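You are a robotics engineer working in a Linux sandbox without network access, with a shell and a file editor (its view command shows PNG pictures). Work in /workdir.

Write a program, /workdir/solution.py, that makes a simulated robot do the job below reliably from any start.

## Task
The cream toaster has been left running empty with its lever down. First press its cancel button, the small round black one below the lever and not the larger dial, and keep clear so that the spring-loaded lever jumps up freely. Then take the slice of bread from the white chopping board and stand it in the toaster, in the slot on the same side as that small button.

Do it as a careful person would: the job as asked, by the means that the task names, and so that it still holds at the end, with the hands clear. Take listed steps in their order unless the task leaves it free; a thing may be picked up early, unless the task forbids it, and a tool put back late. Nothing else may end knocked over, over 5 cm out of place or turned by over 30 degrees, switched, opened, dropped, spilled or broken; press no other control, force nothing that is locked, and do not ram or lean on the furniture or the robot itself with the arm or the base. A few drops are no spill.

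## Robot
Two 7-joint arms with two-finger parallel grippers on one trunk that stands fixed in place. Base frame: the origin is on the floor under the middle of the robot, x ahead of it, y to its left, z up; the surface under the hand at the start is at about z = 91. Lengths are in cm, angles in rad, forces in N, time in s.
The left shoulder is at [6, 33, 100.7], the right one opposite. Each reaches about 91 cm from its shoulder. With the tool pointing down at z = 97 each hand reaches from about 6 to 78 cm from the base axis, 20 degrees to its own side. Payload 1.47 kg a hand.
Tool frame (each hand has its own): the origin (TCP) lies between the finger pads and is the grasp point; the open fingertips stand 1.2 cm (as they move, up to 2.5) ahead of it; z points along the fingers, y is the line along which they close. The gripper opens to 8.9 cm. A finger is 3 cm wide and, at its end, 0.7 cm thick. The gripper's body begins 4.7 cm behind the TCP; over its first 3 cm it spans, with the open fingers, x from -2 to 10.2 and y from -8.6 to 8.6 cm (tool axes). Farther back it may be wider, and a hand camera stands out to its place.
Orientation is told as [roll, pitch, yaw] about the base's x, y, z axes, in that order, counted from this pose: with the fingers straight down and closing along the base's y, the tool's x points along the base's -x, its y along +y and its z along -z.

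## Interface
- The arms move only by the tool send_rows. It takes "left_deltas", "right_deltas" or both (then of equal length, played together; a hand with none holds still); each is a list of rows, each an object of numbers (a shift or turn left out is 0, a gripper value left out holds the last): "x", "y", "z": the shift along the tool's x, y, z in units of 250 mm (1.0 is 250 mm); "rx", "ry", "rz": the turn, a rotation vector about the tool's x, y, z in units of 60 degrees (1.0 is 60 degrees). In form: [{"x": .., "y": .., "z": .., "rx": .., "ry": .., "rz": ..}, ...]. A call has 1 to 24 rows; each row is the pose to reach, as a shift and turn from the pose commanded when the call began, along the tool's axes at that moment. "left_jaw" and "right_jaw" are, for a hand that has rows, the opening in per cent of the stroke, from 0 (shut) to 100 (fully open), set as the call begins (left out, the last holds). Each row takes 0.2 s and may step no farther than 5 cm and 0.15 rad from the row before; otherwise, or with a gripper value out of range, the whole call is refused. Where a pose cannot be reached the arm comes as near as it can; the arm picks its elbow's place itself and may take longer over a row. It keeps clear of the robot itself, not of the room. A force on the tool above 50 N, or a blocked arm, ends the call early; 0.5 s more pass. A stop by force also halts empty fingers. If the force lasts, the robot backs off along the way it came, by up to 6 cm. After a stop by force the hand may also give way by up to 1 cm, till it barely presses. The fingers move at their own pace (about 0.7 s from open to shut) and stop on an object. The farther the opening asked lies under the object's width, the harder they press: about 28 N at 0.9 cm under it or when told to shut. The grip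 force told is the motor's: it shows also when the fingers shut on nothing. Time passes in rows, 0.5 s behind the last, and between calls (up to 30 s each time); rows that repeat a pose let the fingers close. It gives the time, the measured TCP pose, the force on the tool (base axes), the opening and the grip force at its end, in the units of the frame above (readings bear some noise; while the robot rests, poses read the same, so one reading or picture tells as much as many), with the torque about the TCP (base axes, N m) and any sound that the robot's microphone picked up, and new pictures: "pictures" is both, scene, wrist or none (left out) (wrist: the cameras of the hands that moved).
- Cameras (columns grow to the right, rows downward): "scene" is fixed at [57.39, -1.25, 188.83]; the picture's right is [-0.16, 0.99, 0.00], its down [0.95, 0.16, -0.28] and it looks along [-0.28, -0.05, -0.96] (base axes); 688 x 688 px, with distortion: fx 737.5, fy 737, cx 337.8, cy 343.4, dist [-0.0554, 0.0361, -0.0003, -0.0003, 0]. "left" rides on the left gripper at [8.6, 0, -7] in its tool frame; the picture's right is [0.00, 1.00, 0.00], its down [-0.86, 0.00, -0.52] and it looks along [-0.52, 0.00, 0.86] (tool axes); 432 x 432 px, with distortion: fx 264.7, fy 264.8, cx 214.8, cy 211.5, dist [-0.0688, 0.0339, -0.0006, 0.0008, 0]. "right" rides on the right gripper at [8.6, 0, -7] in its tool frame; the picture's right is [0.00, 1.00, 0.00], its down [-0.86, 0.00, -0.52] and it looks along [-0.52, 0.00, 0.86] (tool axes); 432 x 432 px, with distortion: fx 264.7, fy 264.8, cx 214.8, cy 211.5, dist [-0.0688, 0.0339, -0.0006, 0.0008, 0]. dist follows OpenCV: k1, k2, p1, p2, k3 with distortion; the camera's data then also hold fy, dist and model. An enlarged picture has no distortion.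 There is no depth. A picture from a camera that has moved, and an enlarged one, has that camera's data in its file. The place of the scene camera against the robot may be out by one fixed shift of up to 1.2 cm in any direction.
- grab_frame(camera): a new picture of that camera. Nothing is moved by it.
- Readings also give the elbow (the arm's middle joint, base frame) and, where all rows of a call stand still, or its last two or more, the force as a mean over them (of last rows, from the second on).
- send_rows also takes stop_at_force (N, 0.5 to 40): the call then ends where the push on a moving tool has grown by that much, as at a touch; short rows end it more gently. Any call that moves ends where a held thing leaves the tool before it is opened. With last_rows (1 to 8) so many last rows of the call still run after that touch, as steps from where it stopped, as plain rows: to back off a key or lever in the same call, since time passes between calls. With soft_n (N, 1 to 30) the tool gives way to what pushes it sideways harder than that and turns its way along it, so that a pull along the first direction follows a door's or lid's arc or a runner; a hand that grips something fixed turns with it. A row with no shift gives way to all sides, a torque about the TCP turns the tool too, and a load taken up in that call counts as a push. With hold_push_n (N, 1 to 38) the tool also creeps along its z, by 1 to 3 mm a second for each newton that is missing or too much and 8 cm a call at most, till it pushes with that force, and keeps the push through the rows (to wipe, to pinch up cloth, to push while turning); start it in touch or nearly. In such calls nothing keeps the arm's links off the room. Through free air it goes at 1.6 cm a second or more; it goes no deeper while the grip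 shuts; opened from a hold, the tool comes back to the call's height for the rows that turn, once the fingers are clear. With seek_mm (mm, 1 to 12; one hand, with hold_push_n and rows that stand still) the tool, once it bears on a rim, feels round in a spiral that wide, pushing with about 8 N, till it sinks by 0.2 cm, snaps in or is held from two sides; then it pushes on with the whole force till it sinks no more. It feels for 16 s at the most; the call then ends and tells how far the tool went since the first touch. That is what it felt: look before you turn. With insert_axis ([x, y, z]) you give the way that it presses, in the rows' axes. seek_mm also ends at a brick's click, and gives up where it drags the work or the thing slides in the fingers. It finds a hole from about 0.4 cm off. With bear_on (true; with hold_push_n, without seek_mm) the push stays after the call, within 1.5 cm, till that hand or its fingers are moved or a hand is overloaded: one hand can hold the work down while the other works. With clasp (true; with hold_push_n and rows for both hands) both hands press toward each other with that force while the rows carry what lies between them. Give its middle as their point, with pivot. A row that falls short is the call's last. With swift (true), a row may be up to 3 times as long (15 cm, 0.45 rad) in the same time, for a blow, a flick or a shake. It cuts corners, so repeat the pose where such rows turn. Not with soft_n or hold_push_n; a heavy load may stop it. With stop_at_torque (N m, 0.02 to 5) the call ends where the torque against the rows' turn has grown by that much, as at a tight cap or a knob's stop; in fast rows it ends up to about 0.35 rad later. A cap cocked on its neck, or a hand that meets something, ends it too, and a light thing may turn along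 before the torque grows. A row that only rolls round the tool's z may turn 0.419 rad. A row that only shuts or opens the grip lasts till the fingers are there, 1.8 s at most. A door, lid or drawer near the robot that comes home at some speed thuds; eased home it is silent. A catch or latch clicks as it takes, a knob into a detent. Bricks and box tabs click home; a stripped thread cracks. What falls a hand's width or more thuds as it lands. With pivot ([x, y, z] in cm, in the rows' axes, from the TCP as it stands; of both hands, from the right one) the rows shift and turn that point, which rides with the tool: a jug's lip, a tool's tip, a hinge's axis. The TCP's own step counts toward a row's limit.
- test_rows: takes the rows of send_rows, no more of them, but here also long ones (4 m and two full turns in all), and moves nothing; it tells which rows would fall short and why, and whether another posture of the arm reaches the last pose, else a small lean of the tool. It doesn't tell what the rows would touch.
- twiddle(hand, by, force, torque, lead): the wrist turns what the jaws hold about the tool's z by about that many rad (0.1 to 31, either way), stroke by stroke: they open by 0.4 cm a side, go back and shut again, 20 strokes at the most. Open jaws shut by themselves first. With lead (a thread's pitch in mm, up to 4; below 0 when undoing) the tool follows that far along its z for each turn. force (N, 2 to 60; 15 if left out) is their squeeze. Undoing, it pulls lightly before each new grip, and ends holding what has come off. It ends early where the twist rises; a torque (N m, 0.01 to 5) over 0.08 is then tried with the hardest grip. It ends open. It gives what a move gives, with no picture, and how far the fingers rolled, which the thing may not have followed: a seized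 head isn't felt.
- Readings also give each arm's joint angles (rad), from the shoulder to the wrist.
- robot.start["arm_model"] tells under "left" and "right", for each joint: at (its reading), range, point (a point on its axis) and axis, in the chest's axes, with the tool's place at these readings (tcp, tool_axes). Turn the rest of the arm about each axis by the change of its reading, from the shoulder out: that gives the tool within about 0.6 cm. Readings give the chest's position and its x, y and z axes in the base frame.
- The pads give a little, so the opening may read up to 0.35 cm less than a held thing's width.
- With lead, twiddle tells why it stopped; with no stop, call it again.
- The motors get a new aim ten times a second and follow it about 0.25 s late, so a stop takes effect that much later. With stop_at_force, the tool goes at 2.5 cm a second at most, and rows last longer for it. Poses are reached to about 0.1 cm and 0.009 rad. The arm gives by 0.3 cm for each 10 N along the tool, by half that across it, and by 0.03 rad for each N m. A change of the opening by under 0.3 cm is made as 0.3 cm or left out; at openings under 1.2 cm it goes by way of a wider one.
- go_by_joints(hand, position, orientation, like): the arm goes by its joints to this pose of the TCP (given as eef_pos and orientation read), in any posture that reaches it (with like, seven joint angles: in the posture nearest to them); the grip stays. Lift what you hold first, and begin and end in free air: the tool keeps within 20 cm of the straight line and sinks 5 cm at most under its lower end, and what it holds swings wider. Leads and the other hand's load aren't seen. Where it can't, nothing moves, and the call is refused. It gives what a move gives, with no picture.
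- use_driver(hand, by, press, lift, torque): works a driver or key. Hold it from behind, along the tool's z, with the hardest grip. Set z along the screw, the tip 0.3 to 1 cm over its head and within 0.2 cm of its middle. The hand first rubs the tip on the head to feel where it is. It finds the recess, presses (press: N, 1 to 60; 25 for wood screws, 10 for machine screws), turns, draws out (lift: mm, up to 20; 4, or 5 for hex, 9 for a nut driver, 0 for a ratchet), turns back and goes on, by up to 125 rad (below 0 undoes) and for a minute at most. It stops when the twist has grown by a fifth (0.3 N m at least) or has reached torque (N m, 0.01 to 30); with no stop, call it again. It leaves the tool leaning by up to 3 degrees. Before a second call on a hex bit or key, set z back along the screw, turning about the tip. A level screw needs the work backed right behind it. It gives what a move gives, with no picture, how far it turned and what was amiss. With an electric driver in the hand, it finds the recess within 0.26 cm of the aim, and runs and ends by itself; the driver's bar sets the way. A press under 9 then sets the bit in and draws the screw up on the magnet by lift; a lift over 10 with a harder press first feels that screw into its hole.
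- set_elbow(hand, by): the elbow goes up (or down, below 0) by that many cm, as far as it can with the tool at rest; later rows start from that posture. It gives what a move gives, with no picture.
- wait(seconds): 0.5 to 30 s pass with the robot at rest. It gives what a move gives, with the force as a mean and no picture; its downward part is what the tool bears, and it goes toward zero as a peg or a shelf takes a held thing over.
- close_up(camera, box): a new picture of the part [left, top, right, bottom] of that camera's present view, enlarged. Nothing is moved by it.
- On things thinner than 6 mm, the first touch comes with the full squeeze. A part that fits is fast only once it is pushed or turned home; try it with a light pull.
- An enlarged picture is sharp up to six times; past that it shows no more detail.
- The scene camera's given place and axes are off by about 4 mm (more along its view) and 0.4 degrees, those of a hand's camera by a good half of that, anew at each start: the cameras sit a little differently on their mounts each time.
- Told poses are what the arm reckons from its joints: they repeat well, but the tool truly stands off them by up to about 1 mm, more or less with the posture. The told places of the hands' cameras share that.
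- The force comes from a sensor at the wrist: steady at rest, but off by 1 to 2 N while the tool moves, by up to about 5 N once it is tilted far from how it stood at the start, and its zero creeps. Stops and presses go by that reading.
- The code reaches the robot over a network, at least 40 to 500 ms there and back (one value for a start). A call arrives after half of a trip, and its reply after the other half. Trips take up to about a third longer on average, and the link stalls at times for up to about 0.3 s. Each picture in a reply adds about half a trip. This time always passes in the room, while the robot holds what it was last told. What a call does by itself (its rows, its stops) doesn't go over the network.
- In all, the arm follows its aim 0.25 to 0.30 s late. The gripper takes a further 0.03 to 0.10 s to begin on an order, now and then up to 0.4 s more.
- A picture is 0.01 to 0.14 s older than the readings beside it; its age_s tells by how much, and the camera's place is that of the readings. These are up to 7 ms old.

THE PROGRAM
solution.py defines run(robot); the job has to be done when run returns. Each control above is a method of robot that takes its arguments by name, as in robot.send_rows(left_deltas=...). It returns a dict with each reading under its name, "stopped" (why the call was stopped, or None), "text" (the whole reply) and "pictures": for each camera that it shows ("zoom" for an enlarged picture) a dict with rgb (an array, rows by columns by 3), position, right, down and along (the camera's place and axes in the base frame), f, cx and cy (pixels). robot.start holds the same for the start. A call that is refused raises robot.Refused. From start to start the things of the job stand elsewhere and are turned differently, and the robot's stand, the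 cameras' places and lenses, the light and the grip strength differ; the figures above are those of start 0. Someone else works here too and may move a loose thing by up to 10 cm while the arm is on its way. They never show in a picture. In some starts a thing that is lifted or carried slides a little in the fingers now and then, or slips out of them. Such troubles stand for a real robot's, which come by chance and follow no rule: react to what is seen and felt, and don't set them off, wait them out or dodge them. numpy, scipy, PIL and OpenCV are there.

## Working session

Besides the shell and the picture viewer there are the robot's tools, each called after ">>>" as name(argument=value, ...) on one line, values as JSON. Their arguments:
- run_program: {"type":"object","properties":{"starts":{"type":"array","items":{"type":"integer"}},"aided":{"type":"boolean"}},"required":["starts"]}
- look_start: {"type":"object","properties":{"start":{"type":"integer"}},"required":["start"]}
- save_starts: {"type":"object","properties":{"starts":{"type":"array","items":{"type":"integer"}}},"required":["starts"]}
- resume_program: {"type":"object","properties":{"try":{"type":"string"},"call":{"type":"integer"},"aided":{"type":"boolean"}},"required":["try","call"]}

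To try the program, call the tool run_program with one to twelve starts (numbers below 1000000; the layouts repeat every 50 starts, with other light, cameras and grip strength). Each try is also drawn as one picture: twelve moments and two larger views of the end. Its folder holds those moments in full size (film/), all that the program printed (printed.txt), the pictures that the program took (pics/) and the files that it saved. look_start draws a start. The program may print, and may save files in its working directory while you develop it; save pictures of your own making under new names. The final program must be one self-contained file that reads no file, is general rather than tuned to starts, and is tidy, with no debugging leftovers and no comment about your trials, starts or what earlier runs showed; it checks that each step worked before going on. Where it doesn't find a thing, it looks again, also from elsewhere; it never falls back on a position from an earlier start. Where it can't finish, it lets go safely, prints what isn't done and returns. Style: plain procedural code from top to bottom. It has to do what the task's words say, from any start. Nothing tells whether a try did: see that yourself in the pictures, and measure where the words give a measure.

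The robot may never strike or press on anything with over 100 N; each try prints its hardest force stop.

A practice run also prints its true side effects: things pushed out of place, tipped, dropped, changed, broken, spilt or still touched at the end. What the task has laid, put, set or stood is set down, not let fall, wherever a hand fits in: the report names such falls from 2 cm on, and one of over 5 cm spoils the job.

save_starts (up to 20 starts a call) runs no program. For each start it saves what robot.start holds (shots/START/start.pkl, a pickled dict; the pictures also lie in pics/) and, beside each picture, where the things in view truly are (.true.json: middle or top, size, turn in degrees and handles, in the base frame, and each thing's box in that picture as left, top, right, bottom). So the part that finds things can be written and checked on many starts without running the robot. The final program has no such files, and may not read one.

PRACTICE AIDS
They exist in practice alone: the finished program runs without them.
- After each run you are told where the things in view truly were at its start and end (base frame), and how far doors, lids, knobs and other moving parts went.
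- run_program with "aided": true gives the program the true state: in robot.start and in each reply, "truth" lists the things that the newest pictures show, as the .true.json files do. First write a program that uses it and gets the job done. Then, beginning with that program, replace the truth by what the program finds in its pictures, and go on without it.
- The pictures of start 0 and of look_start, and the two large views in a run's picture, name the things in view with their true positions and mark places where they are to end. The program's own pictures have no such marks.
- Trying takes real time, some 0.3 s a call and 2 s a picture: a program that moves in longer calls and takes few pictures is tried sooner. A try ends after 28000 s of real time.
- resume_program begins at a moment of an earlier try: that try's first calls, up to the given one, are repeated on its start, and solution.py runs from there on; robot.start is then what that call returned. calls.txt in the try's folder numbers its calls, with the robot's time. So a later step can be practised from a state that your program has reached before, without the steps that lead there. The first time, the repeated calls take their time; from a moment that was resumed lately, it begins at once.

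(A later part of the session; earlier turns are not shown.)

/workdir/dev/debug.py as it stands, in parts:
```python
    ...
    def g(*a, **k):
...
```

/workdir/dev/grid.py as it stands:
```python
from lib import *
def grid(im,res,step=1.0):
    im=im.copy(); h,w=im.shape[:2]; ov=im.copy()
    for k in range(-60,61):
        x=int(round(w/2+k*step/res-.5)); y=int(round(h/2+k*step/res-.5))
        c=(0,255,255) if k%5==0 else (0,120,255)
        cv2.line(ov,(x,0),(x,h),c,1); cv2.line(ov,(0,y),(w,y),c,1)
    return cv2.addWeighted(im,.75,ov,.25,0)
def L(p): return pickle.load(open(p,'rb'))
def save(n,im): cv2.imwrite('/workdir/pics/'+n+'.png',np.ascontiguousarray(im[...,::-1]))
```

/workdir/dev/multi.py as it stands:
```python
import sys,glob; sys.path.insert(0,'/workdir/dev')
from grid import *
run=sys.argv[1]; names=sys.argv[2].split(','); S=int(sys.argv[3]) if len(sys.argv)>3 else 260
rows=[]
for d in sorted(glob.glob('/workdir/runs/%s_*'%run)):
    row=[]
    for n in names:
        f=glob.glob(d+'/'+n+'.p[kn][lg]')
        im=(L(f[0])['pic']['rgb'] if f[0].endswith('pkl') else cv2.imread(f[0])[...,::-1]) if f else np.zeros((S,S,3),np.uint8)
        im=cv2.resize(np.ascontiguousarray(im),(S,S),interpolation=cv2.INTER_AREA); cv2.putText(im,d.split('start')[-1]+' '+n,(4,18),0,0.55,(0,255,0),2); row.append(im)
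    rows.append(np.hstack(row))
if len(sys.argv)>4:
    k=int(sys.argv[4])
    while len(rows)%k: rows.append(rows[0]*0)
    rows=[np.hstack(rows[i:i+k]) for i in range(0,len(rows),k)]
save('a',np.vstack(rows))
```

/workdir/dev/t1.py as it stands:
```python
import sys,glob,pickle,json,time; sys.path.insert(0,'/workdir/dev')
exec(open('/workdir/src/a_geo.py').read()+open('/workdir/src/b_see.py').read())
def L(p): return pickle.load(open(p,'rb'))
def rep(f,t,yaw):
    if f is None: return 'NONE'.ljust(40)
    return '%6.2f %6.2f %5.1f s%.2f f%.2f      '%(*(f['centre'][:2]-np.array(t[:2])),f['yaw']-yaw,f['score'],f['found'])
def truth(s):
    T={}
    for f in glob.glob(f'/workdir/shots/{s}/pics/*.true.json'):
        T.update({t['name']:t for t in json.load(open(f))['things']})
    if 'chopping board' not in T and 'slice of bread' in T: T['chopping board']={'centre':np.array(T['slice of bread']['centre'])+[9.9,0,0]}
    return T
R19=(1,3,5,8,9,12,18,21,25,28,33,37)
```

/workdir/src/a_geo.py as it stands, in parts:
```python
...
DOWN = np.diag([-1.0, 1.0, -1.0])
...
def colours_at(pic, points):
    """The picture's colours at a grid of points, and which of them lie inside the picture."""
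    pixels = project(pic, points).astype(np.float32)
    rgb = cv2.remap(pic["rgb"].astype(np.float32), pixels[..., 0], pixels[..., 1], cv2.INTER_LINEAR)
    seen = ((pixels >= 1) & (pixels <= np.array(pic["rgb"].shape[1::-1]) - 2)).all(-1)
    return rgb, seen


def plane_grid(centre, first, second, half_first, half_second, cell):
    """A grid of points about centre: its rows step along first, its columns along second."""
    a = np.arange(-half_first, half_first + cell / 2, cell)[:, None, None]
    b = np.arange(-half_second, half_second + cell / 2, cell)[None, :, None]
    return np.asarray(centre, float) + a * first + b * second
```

>>> run_program(starts=[0,2,4,6,7,10,11,17])

```text
start 0: the program ran to its end; ended at 105 s after 58 calls; force stops 0; side effects: none; picture: runs/022_start0/film.png
truly, at the start (base frame, cm): toaster cancel button middle [44.5, 13.0, 94.8], slid to -0.0 (shut 0.0, open 0.2); slice of bread middle [34.6, -23.5, 92.6]; chopping board middle [44.5, -23.5, 91.4], turned 87.0 degrees; toaster browning dial middle [44.2, 7.0, 94.8], turned to 100.0 degrees (shut 0.0, open 250.0); toaster middle [58.2, 10.0, 100.5], turned -90.0 degrees; toaster lever middle [55.1, 10.0, 96.1], slid to 7.52 (shut 0.0, open 7.6)
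truly, at the end (base frame, cm): toaster cancel button middle [44.5, 13.0, 94.8], slid to -0.0 (shut 0.0, open 0.2); slice of bread middle [56.4, 12.0, 108.5]; toaster lever middle [55.1, 10.0, 103.6], slid to -0.0 (shut 0.0, open 7.6); toaster browning dial middle [44.1, 7.0, 94.8], turned to 100.0 degrees (shut 0.0, open 250.0); toaster middle [58.2, 10.0, 100.5], turned -90.0 degrees; chopping board middle [44.5, -23.5, 91.4], turned 87.0 degrees
truly, parts that move: toaster cancel button slides from 0 (shut) to 2 (open) mm: -0 at the start, -0 to 1.7 on the way, -0 at the end; toaster browning dial turns from 0 (shut) to 250 (open) degrees: 100 at the start, 100 to 100 on the way, 100 at the end; toaster lever slides from 0 (shut) to 76 (open) mm: 75.2 at the start, -0 to 75.2 on the way, -0 at the end
Done: the toaster is cancelled and the slice stands in the slot on the button's side.

start 2: the program ran to its end; ended at 121 s after 58 calls; force stops 0; side effects: none; picture: runs/022_start2/film.png
truly, at the start (base frame, cm): toaster cancel button middle [49.5, 18.0, 94.8], slid to -0.0 (shut 0.0, open 0.2); slice of bread middle [41.2, -18.5, 92.6]; toaster browning dial middle [49.2, 12.0, 94.8], turned to 100.0 degrees (shut 0.0, open 250.0); chopping board middle [51.1, -18.5, 91.4], turned 87.0 degrees; toaster lever middle [60.1, 15.0, 96.1], slid to 7.52 (shut 0.0, open 7.6); toaster middle [63.2, 15.0, 100.5], turned -90.0 degrees
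truly, at the end (base frame, cm): toaster cancel button middle [49.5, 18.0, 94.8], slid to -0.0 (shut 0.0, open 0.2); slice of bread middle [61.9, 17.0, 108.5]; toaster lever middle [60.1, 15.0, 103.6], slid to -0.0 (shut 0.0, open 7.6); toaster browning dial middle [49.2, 12.0, 94.8], turned to 100.0 degrees (shut 0.0, open 250.0); toaster middle [63.2, 15.0, 100.5], turned -90.0 degrees; chopping board middle [51.1, -18.5, 91.4], turned 87.0 degrees
truly, parts that move: toaster cancel button slides from 0 (shut) to 2 (open) mm: -0 at the start, -0 to 1.2 on the way, -0 at the end; toaster browning dial turns from 0 (shut) to 250 (open) degrees: 100 at the start, 100 to 100 on the way, 100 at the end; toaster lever slides from 0 (shut) to 76 (open) mm: 75.2 at the start, -0 to 75.2 on the way, -0 at the end
Done: the toaster is cancelled and the slice stands in the slot on the button's side.

start 4: the program ran to its end; ended at 104 s after 58 calls; force stops 0; side effects: none; picture: runs/022_start4/film.png
truly, at the start (base frame, cm): toaster cancel button middle [44.5, 18.0, 94.8], slid to -0.0 (shut 0.0, open 0.2); slice of bread middle [42.3, -18.5, 92.6]; left toaster slot top [58.2, 17.8, 95.5], turned 0.0 degrees; chopping board middle [52.2, -18.5, 91.4], turned 87.0 degrees; toaster browning dial middle [44.2, 12.0, 94.8], turned to 100.0 degrees (shut 0.0, open 250.0); toaster middle [58.2, 15.0, 100.5], turned -90.0 degrees; toaster lever middle [55.1, 15.0, 96.1], slid to 7.52 (shut 0.0, open 7.6)
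truly, at the end (base frame, cm): toaster cancel button middle [44.5, 18.0, 94.8], slid to -0.0 (shut 0.0, open 0.2); slice of bread middle [56.4, 18.4, 108.4]; toaster lever middle [55.1, 15.0, 103.6], slid to -0.0 (shut 0.0, open 7.6); toaster browning dial middle [44.2, 12.0, 94.8], turned to 100.0 degrees (shut 0.0, open 250.0); toaster middle [58.2, 15.0, 100.5], turned -90.0 degrees; chopping board middle [52.2, -18.5, 91.4], turned 87.0 degrees
truly, parts that move: toaster cancel button slides from 0 (shut) to 2 (open) mm: -0 at the start, -0 to 1.6 on the way, -0 at the end; toaster browning dial turns from 0 (shut) to 250 (open) degrees: 100 at the start, 100 to 100 on the way, 100 at the end; toaster lever slides from 0 (shut) to 76 (open) mm: 75.2 at the start, -0 to 75.2 on the way, -0 at the end
Done: the toaster is cancelled and the slice stands in the slot on the button's side.

start 6: the program ran to its end; ended at 106 s after 58 calls; force stops 0; side effects: none; picture: runs/022_start6/film.png
truly, at the start (base frame, cm): toaster cancel button middle [44.5, 23.0, 94.8], slid to -0.0 (shut 0.0, open 0.2); slice of bread middle [47.6, -5.9, 92.6]; left toaster slot top [58.2, 22.8, 95.5], turned 0.0 degrees; toaster browning dial middle [44.1, 17.0, 94.8], turned to 100.0 degrees (shut 0.0, open 250.0); chopping board middle [57.5, -5.9, 91.4], turned 87.0 degrees; toaster lever middle [55.1, 20.0, 96.1], slid to 7.52 (shut 0.0, open 7.6); toaster middle [58.2, 20.0, 100.5], turned -90.0 degrees
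truly, at the end (base frame, cm): toaster cancel button middle [44.5, 23.0, 94.8], slid to -0.0 (shut 0.0, open 0.2); slice of bread middle [56.9, 23.0, 108.5]; left toaster slot top [58.2, 22.8, 103.0], turned 0.0 degrees; toaster lever middle [55.1, 20.0, 103.6], slid to -0.0 (shut 0.0, open 7.6); toaster browning dial middle [44.1, 17.0, 94.8], turned to 100.0 degrees (shut 0.0, open 250.0); toaster middle [58.2, 20.0, 100.5], turned -90.0 degrees; chopping board middle [57.5, -5.9, 91.4], turned 87.0 degrees
truly, parts that move: toaster cancel button slides from 0 (shut) to 2 (open) mm: -0 at the start, -0 to 1.4 on the way, -0 at the end; toaster browning dial turns from 0 (shut) to 250 (open) degrees: 100 at the start, 100 to 100 on the way, 100 at the end; toaster lever slides from 0 (shut) to 76 (open) mm: 75.2 at the start, -0 to 75.2 on the way, -0 at the end
Done: the toaster is cancelled and the slice stands in the slot on the button's side.

start 7: the program ran to its end; ended at 99 s after 58 calls; force stops 0; side effects: none; picture: runs/022_start7/film.png
truly, at the start (base frame, cm): toaster cancel button middle [44.5, 13.0, 94.8], slid to -0.0 (shut 0.0, open 0.2); slice of bread middle [33.5, -23.5, 92.6]; toaster browning dial middle [44.2, 7.0, 94.8], turned to 100.0 degrees (shut 0.0, open 250.0); toaster middle [58.2, 10.0, 100.5], turned -90.0 degrees; toaster lever middle [55.1, 10.0, 96.1], slid to 7.52 (shut 0.0, open 7.6); chopping board middle [43.4, -23.5, 91.4], turned 87.0 degrees
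truly, at the end (base frame, cm): toaster cancel button middle [44.5, 13.0, 94.8], slid to -0.0 (shut 0.0, open 0.2); slice of bread middle [56.7, 12.0, 108.5]; toaster lever middle [55.1, 10.0, 103.6], slid to -0.0 (shut 0.0, open 7.6); toaster browning dial middle [44.2, 7.0, 94.8], turned to 100.0 degrees (shut 0.0, open 250.0); toaster middle [58.2, 10.0, 100.5], turned -90.0 degrees; chopping board middle [43.4, -23.5, 91.4], turned 87.0 degrees
truly, parts that move: toaster cancel button slides from 0 (shut) to 2 (open) mm: -0 at the start, -0 to 1.7 on the way, -0 at the end; toaster browning dial turns from 0 (shut) to 250 (open) degrees: 100 at the start, 100 to 100 on the way, 100 at the end; toaster lever slides from 0 (shut) to 76 (open) mm: 75.2 at the start, -0 to 75.2 on the way, -0 at the end
Done: the toaster is cancelled and the slice stands in the slot on the button's side.

start 10: the program ran to its end; ended at 112 s after 58 calls; force stops 0; side effects: none; picture: runs/022_start10/film.png
truly, at the start (base frame, cm): toaster cancel button middle [49.5, 18.0, 94.8], slid to -0.0 (shut 0.0, open 0.2); slice of bread middle [46.7, -18.5, 92.6]; left toaster slot top [63.2, 17.8, 95.5], turned 0.0 degrees; toaster browning dial middle [49.2, 12.0, 94.8], turned to 100.0 degrees (shut 0.0, open 250.0); toaster lever middle [60.1, 15.0, 96.1], slid to 7.52 (shut 0.0, open 7.6); toaster middle [63.2, 15.0, 100.5], turned -90.0 degrees; chopping board middle [56.6, -18.5, 91.4], turned 87.0 degrees
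truly, at the end (base frame, cm): toaster cancel button middle [49.5, 18.0, 94.8], slid to -0.0 (shut 0.0, open 0.2); slice of bread middle [61.9, 17.0, 108.5]; left toaster slot top [63.2, 17.8, 103.0], turned 0.0 degrees; toaster lever middle [60.1, 15.0, 103.6], slid to -0.0 (shut 0.0, open 7.6); toaster browning dial middle [49.2, 12.0, 94.8], turned to 100.0 degrees (shut 0.0, open 250.0); toaster middle [63.2, 15.0, 100.5], turned -90.0 degrees; chopping board middle [56.6, -18.5, 91.4], turned 87.0 degrees
truly, parts that move: toaster cancel button slides from 0 (shut) to 2 (open) mm: -0 at the start, -0 to 0.8 on the way, -0 at the end; toaster browning dial turns from 0 (shut) to 250 (open) degrees: 100 at the start, 100 to 100 on the way, 100 at the end; toaster lever slides from 0 (shut) to 76 (open) mm: 75.2 at the start, -0 to 75.2 on the way, -0 at the end
Done: the toaster is cancelled and the slice stands in the slot on the button's side.

start 11: the program ran to its end; ended at 99 s after 58 calls; force stops 0; side effects: none; picture: runs/022_start11/film.png
truly, at the start (base frame, cm): toaster cancel button middle [49.5, 18.0, 94.8], slid to -0.0 (shut 0.0, open 0.2); slice of bread middle [52.6, -14.2, 92.6]; toaster browning dial middle [49.2, 12.0, 94.8], turned to 100.0 degrees (shut 0.0, open 250.0); toaster lever middle [60.1, 15.0, 96.1], slid to 7.52 (shut 0.0, open 7.6); chopping board middle [62.5, -14.2, 91.4], turned 87.0 degrees; toaster middle [63.2, 15.0, 100.5], turned -90.0 degrees
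truly, at the end (base frame, cm): toaster cancel button middle [49.5, 18.0, 94.8], slid to -0.0 (shut 0.0, open 0.2); slice of bread middle [62.5, 17.0, 108.5]; left toaster slot top [63.2, 17.8, 103.0], turned 0.0 degrees; toaster lever middle [60.1, 15.0, 103.6], slid to -0.0 (shut 0.0, open 7.6); toaster browning dial middle [49.2, 12.0, 94.8], turned to 100.0 degrees (shut 0.0, open 250.0); toaster middle [63.2, 15.0, 100.5], turned -90.0 degrees
truly, parts that move: toaster cancel button slides from 0 (shut) to 2 (open) mm: -0 at the start, -0 to 1.4 on the way, -0 at the end; toaster browning dial turns from 0 (shut) to 250 (open) degrees: 100 at the start, 100 to 100 on the way, 100 at the end; toaster lever slides from 0 (shut) to 76 (open) mm: 75.2 at the start, -0 to 75.2 on the way, -0 at the end
Done: the toaster is cancelled and the slice stands in the slot on the button's side.

start 17: the program ran to its end; ended at 105 s after 58 calls; force stops 0; side effects: none; picture: runs/022_start17/film.png
truly, at the start (base frame, cm): toaster cancel button middle [44.5, 18.0, 94.8], slid to -0.0 (shut 0.0, open 0.2); slice of bread middle [47.6, -8.3, 92.6]; left toaster slot top [58.2, 17.8, 95.5], turned 0.0 degrees; toaster browning dial middle [44.1, 12.0, 94.8], turned to 100.0 degrees (shut 0.0, open 250.0); toaster middle [58.2, 15.0, 100.5], turned -90.0 degrees; toaster lever middle [55.1, 15.0, 96.1], slid to 7.52 (shut 0.0, open 7.6); chopping board middle [57.5, -8.3, 91.4], turned 87.0 degrees
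truly, at the end (base frame, cm): toaster cancel button middle [44.5, 18.0, 94.8], slid to -0.0 (shut 0.0, open 0.2); slice of bread middle [57.0, 17.0, 108.5]; toaster lever middle [55.1, 15.0, 103.6], slid to -0.0 (shut 0.0, open 7.6); toaster browning dial middle [44.1, 12.0, 94.8], turned to 100.0 degrees (shut 0.0, open 250.0); toaster middle [58.2, 15.0, 100.5], turned -90.0 degrees; chopping board middle [57.5, -8.3, 91.4], turned 87.0 degrees
truly, parts that move: toaster cancel button slides from 0 (shut) to 2 (open) mm: -0 at the start, -0 to 1.3 on the way, -0 at the end; toaster browning dial turns from 0 (shut) to 250 (open) degrees: 100 at the start, 100 to 100 on the way, 100 at the end; toaster lever slides from 0 (shut) to 76 (open) mm: 75.2 at the start, -0 to 75.2 on the way, -0 at the end
Done: the toaster is cancelled and the slice stands in the slot on the button's side.
```

```bash
cd /workdir; cut -c1-190 runs/022_start4/log.txt | grep -v "^picture\|^carry"
```

```text
move -> True t2 right [ 36.01 -44.02 117.96] err [ 0.01 -0.02 -0.04] F[0.2, 0.0, -0.3] w8.87 g0.1 
find_toaster -> {centre=[ 58.39  14.71 110.  ] yaw=-0.49}
move -> True t5 left [ 40.31  14.83 123.  ] err [-0.08 -0.04  0.  ] F[-0.1, 0.2, 0.0] w8.87 g0.1 
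find_toaster -> {centre=[ 57.7   15.16 110.  ] yaw=-0.38}
move -> True t8 left [ 34.71  15.41 101.99] err [ 0.01  0.1  -0.01] F[-0.4, 0.1, -0.2] w8.87 g0.1 
find_button -> ([43.82 18.05 94.8 ], 1.00)
move -> True t10 left [37.26 18.68 96.01] err [-0.05 -0.08  0.04] F[-0.3, 0.0, -0.3] w0.0 g22.5 
move -> True t12 left [40.07 18.77 95.99] err [0.06 0.02 0.02] F[-0.5, 0.0, -0.2] w0.0 g22.4 
move -> False t15 left [41.94 18.71 95.96] err [-0.67 -0.02 -0.01] F[-2.7, -0.2, 0.2] w0.0 g23.0 stopped in row 16 (left hand): the force on the to heard: pop, click
move -> True t17 left [37.35 18.84 96.01] err [0.04 0.08 0.04] F[-0.3, 0.0, -0.3] w0.0 g22.3 
move -> True t19 left [ 33.69  15.35 113.97] err [-0.01  0.04 -0.03] F[-0.2, 0.1, -0.2] w0.0 g22.8 
move -> True t20 left [ 39.78  15.31 122.99] err [ 0.08  0.03 -0.01] F[-0.3, 0.1, -0.2] w8.87 g0.0 
find_toaster -> {centre=[ 57.8   15.16 110.  ] yaw=-0.29}
lever_shows_at -> True
lever_shows_at -> False
move -> True t22 right [ 36.   -43.98 117.97] err [ 0.    0.02 -0.03] F[0.1, -0.2, -0.1] w8.87 g0.0 
find_board -> {centre=[ 52.36 -18.72  91.9 ] yaw=-3.65}
find_slice -> {centre=[ 42.38 -18.51  93.2 ] yaw=-1.11}
move -> True t29 right [ 42.18 -21.49 111.  ] err [-0.01  0.01  0.  ] F[0.0, -0.4, -0.3] w8.87 g0.0 
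find_slice -> {centre=[ 42.3 -18.5  93.2] yaw=-0.44}
find_board -> {centre=[ 52.2 -18.6  91.9] yaw=-3.49}
hook_point -> [ 43.26 -23.39  93.2 ]
move -> True t31 right [ 42.43 -17.44  98.5 ] err [0.07 0.06 0.03] F[0.4, -0.6, -0.3] w3.01 g0.1 
finger_midline -> -0.05
move -> True t33 right [ 42.36 -17.51  95.52] err [-0.   -0.01  0.05] F[0.2, -0.5, 1.6] w3.01 g0.1 
move -> True t36 right [ 41.8  -26.41  95.45] err [-0.02 -0.01 -0.02] F[0.4, 0.4, 1.2] w3.01 g0.0 
move -> True t37 right [ 41.81 -26.41 100.45] err [0.01 0.   0.  ] F[0.5, -0.6, -0.4] w3.01 g0.1 
move -> True t39 right [ 41.52 -30.38 111.05] err [-0.06  0.01  0.05] F[0.3, -0.6, -0.5] w8.87 g0.0 
find_slice -> {centre=[ 41.76 -27.3   93.2 ] yaw=0.38}
find_board -> {centre=[ 52.43 -18.64  91.9 ] yaw=-3.45}
hook_point -> [ 42.79 -32.13  93.2 ]
hook_point -> [ 42.47 -32.2   93.2 ]
move -> True t42 right [ 42.3  -35.04  98.37] err [ 0.   -0.02 -0.1 ] F[-0.5, -0.6, 0.8] w2.57 g0.0 
move -> True t44 right [ 42.32 -34.19  94.65] err [-0.02  0.04 -0.02] F[-0.2, -0.5, 0.5] w2.57 g0.0 
move -> False t46 right [ 42.37 -34.21  94.21] err [0.03 0.02 0.29] F[-0.3, -0.1, 1.3] w2.57 g0.0 stopped in row 8 (right hand): the force on the to
move -> True t48 right [ 42.44 -32.4   94.2 ] err [-0.02 -0.07 -0.01] F[-0.5, -0.5, 0.9] w2.57 g0.0 
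set_jaw -> None t54 right [ 42.44 -32.4   94.2 ] F[-0.5, -0.4, 0.6] w1.4 g0.4 
set_jaw -> None t55 right [ 42.43 -32.4   94.2 ] F[-0.4, -0.4, 0.7] w0.99 g0.6 
move -> True t61 right [ 43.13 -21.14 106.94] err [ 0.02 -0.    0.06] F[0.0, -0.4, -0.4] w0.99 g0.8 
trace_crust -> n6.4 -0.30..-1.09
pinch_and_lift -> True
move -> True t63 right [ 47.06 -19.68 107.  ] err [ 0.06 -0.04  0.01] F[0.0, -0.4, -0.8] w0.99 g0.6 
move -> True t69 left [ 36.91 -12.58 105.4 ] err [-0.08  0.05  0.01] F[0.1, -0.4, -0.8] w8.87 g0.2 
trace_crust -> n5.3 -0.37..0.11
move -> True t72 left [ 42.56 -16.32 101.86] err [-0.01 -0.11 -0.01] F[0.1, -0.6, -0.7] w4.5 g0.0 
set_jaw -> None t73 left [ 42.62 -16.24 101.85] F[0.0, -0.6, -0.6] w1.52 g0.0 
set_jaw -> None t74 left [ 42.62 -16.24 101.85] F[0.1, -0.6, -0.6] w1.08 g1.5 
set_jaw -> None t76 right [ 47.04 -19.68 107.  ] F[-0.2, -0.4, -0.2] w3.53 g0.1 
move -> True t78 right [ 35.93 -43.97 117.97] err [-0.07  0.03 -0.03] F[0.0, -0.3, 0.0] w3.53 g0.1 
trace_crust -> n6.2 0.35..0.59
hand_over -> True
move -> True t88 left [ 40.02  11.95 123.47] err [ 0.02 -0.05 -0.02] F[0.0, -0.2, -0.4] w1.05 g0.8 
move -> True t90 left [ 45.86  24.72 124.92] err [-0.06  0.    0.12] F[-0.3, -0.1, -0.7] w1.05 g1.5 
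find_toaster -> {centre=[ 57.78  15.23 110.  ] yaw=0.14}
move -> True t92 left [ 56.38  17.94 123.71] err [ 0.04 -0.09 -0.09] F[-0.4, 0.0, -0.7] w1.05 g1.0 
trace_crust -> n8.3 0.50..0.80
move -> True t95 left [ 56.33  17.5  119.35] err [-0.01 -0.04  0.05] F[-0.4, 0.0, -0.6] w1.05 g1.7 
trace_crust -> n8.3 0.65..0.98
move -> True t98 left [ 56.34  17.6  113.66] err [ 0.    0.06 -0.04] F[-0.4, 0.0, 0.0] w1.05 g1.6 
trace_crust -> None
set_jaw -> None t99 left [ 56.34  17.59 113.66] F[-0.3, 0.1, -0.1] w2.94 g0.1 
set_jaw -> None t101 left [ 56.34  17.59 113.66] F[-0.3, 0.0, -0.1] w8.87 g0.0 
move -> True t102 left [ 53.26  17.56 121.75] err [-0.08 -0.05  0.09] F[-0.3, -0.1, -0.4] w8.87 g0.1 
stand_in_slot -> True
move -> True t104 left [ 39.8   15.32 122.85] err [-0.    0.07 -0.15] F[0.0, 0.1, -0.3] w8.87 g0.0 
find_toaster -> {centre=[ 57.78  15.12 110.  ] yaw=-0.16}
trace_crust -> n9.0 1.74..2.19
trace_crust -> n7.0 2.06..2.19
trace_crust -> n5.0 2.27..2.18
trace_crust -> None
slice_stands -> True
lever_shows_at -> True
lever_shows_at -> False
```

View /workdir/runs/022_start4/film.png

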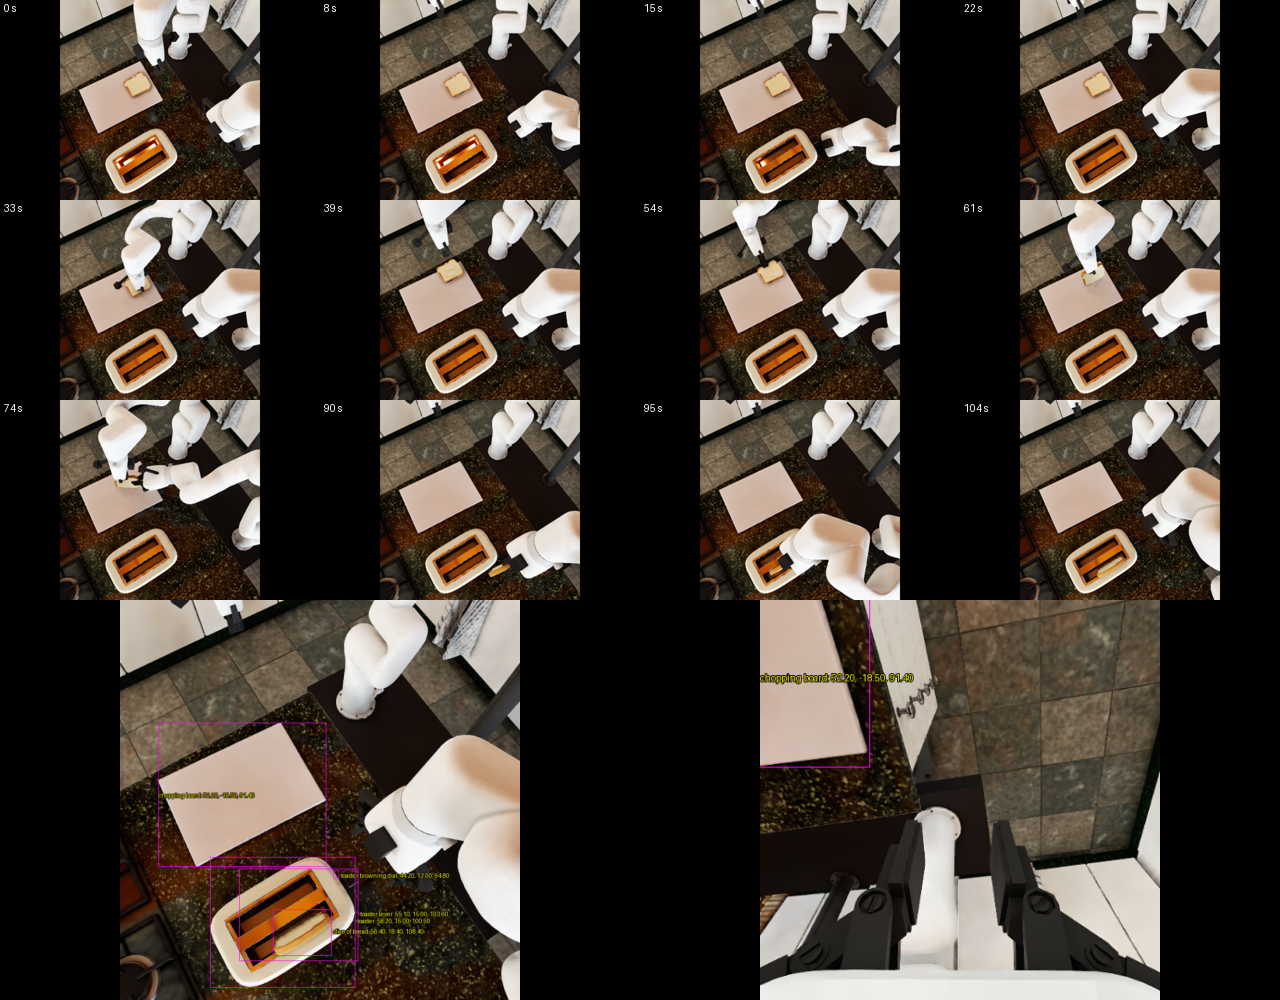

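```bash
cd /workdir; cat > dev/stats.py <<'E'
import sys,glob,re
for d in sorted(glob.glob('/workdir/runs/%s_*'%sys.argv[1])):
    L=open(d+'/log.txt').read().split('\n')
    tr=[l.split('-> ')[1] for l in L if l.startswith('trace')]
    jaw=[re.search(r'w(\S+) g(\S+)',l).groups() for l in L if l.startswith('set_jaw')]
    fm=[l.split('-> ')[1] for l in L if l.startswith('finger')]
    st=[re.search(r'err \[(.*?)\]',l).group(1).split() for l in L if l.startswith('move -> False')]
    print(d.split('start')[1].rjust(4),'cal',fm,'stops',[(s[0],s[2]) for s in st],'pinch',jaw[1:4:2],'\n      ',' | '.join(tr[:6]))
E
python3 dev/stats.py 022; ls runs/022_start4/*.pkl | xargs -n1 basename | tr '\n' ' '; python3 dev/multi.py 022 p14_left,p15_left,p16_left,p17_left 210 2
```

```text
   0 cal ['-0.30'] stops [('-0.81', '-0.05'), ('-0.02', '0.26')] pinch [('1.01', '1.1'), ('1.09', '1.5')] 
       n6.4 -0.31..-1.00 | n5.2 -0.25..0.20 | n6.3 0.44..1.17 | n8.4 0.50..1.13 | n8.6 0.65..0.92 | None
  10 cal ['-0.03'] stops [('-1.29', '0.03'), ('-0.03', '0.26')] pinch [('0.97', '0.9'), ('0.97', '2.3')] 
       n6.1 -0.35..-0.95 | n5.8 -0.32..0.23 | n5.5 0.35..1.14 | n7.6 0.36..0.83 | n7.4 0.41..0.80 | None
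  11 cal ['0.00'] stops [('-1.53', '0.03'), ('0.03', '0.26')] pinch [('0.95', '1.2'), ('1.09', '1.5')] 
       n6.5 -0.04..-0.46 | n6.4 -0.13..0.29 | n5.0 0.30..1.04 | n7.0 0.38..0.33 | n7.2 0.62..0.68 | None
  17 cal ['-0.08'] stops [('-1.01', '0.02'), ('-0.03', '0.26')] pinch [('0.99', '1.3'), ('1.04', '1.2')] 
       n6.4 -0.25..-0.97 | n5.6 -0.01..0.54 | n5.4 0.32..1.10 | n7.5 0.35..0.81 | n7.8 0.32..0.42 | None
   2 cal ['0.10'] stops [('-1.23', '0.02'), ('-0.', '0.25')] pinch [('0.97', '1.2'), ('1.04', '1.4')] 
       n6.4 -0.37..-1.23 | n5.6 -0.34..0.24 | n5.9 0.35..1.13 | n8.1 0.38..0.80 | n8.2 0.38..0.68 | None
   4 cal ['-0.05'] stops [('-0.67', '-0.01'), ('0.03', '0.29')] pinch [('0.99', '0.6'), ('1.08', '1.5')] 
       n6.4 -0.30..-1.09 | n5.3 -0.37..0.11 | n6.2 0.35..0.59 | n8.3 0.50..0.80 | n8.3 0.65..0.98 | None
   6 cal ['0.00'] stops [('-1.01', '-0.04'), ('0.03', '0.28')] pinch [('0.95', '0.9'), ('1.08', '2.0')] 
       n6.2 -0.10..-0.78 | n5.3 -0.19..0.35 | n5.8 0.50..1.19 | n12.1 0.53..-0.13 | n8.0 0.56..0.69 | None
   7 cal ['-0.02'] stops [('-0.89', '-0.06'), ('-0.01', '0.26')] pinch [('0.96', '1.3'), ('1.13', '1.7')] 
       n6.3 -0.31..-1.06 | n5.2 -0.40..0.11 | n5.5 0.44..1.10 | n7.8 0.50..0.86 | n7.9 0.63..0.56 | None
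p01_scene.pkl p02_left.pkl p03_left.pkl p04_left.pkl p05_scene.pkl p06_right.pkl p07_right.pkl p08_right.pkl p09_right.pkl p10_left.pkl p11_left.pkl p12_left.pkl p13_left.pkl p14_left.pkl p15_left.pkl p16_left.pkl 
```

```bash
cd /workdir; cat > dev/t10.py <<'E'
exec(open('/workdir/dev/t1.py').read())
def pose(r,h): return np.array(r[h+'_eef_pos']), Rotation.from_euler('xyz',r[h+'_orientation']).as_matrix()@DOWN
rows=[[],[],[],[]]
for s in (0,6,11,7,10,17):
    d=L(f'/workdir/runs/022_start{s}/p07_right.pkl'); p,R=pose(d['r'],'right')
    rows[0].append(cv2.resize(colours_at(d['pic'],plane_grid(p+R@[1.5,0,-.2],-R[:,2],R[:,1],3,3.7,.02))[0].astype(np.uint8),(280,228)))
    v=colours_at(d['pic'],plane_grid(p+R@[1.5,0,-.2],-R[:,2],R[:,1],.3,3.7,.02))[0].max(-1).mean(0); k=np.flatnonzero(v<(np.percentile(v,15)+min(v[:15].mean(),v[-15:].mean()))/2); print(s,(k[-1]-k[0])*.02,(k[0]+k[-1]-len(v)+1)*.01,d['r']['right_width'])
    for i,n in enumerate(('p12','p13','p14')):
        d=L(f'/workdir/runs/022_start{s}/{n}_left.pkl'); rows[i+1].append(cv2.resize(d['pic']['rgb'],(280,280),interpolation=cv2.INTER_AREA))
cv2.imwrite('/workdir/pics/a.png',np.vstack([np.hstack(r) for r in rows])[...,::-1])
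E
python3 dev/t10.py
```

```text
0 5.16 -0.3 3.0
6 5.0200000000000005 0.21 2.95
11 5.0200000000000005 -0.01 2.96
7 5.08 -0.02 3.0
10 5.0600000000000005 -0.03 3.0
17 5.12 -0.08 2.99
```

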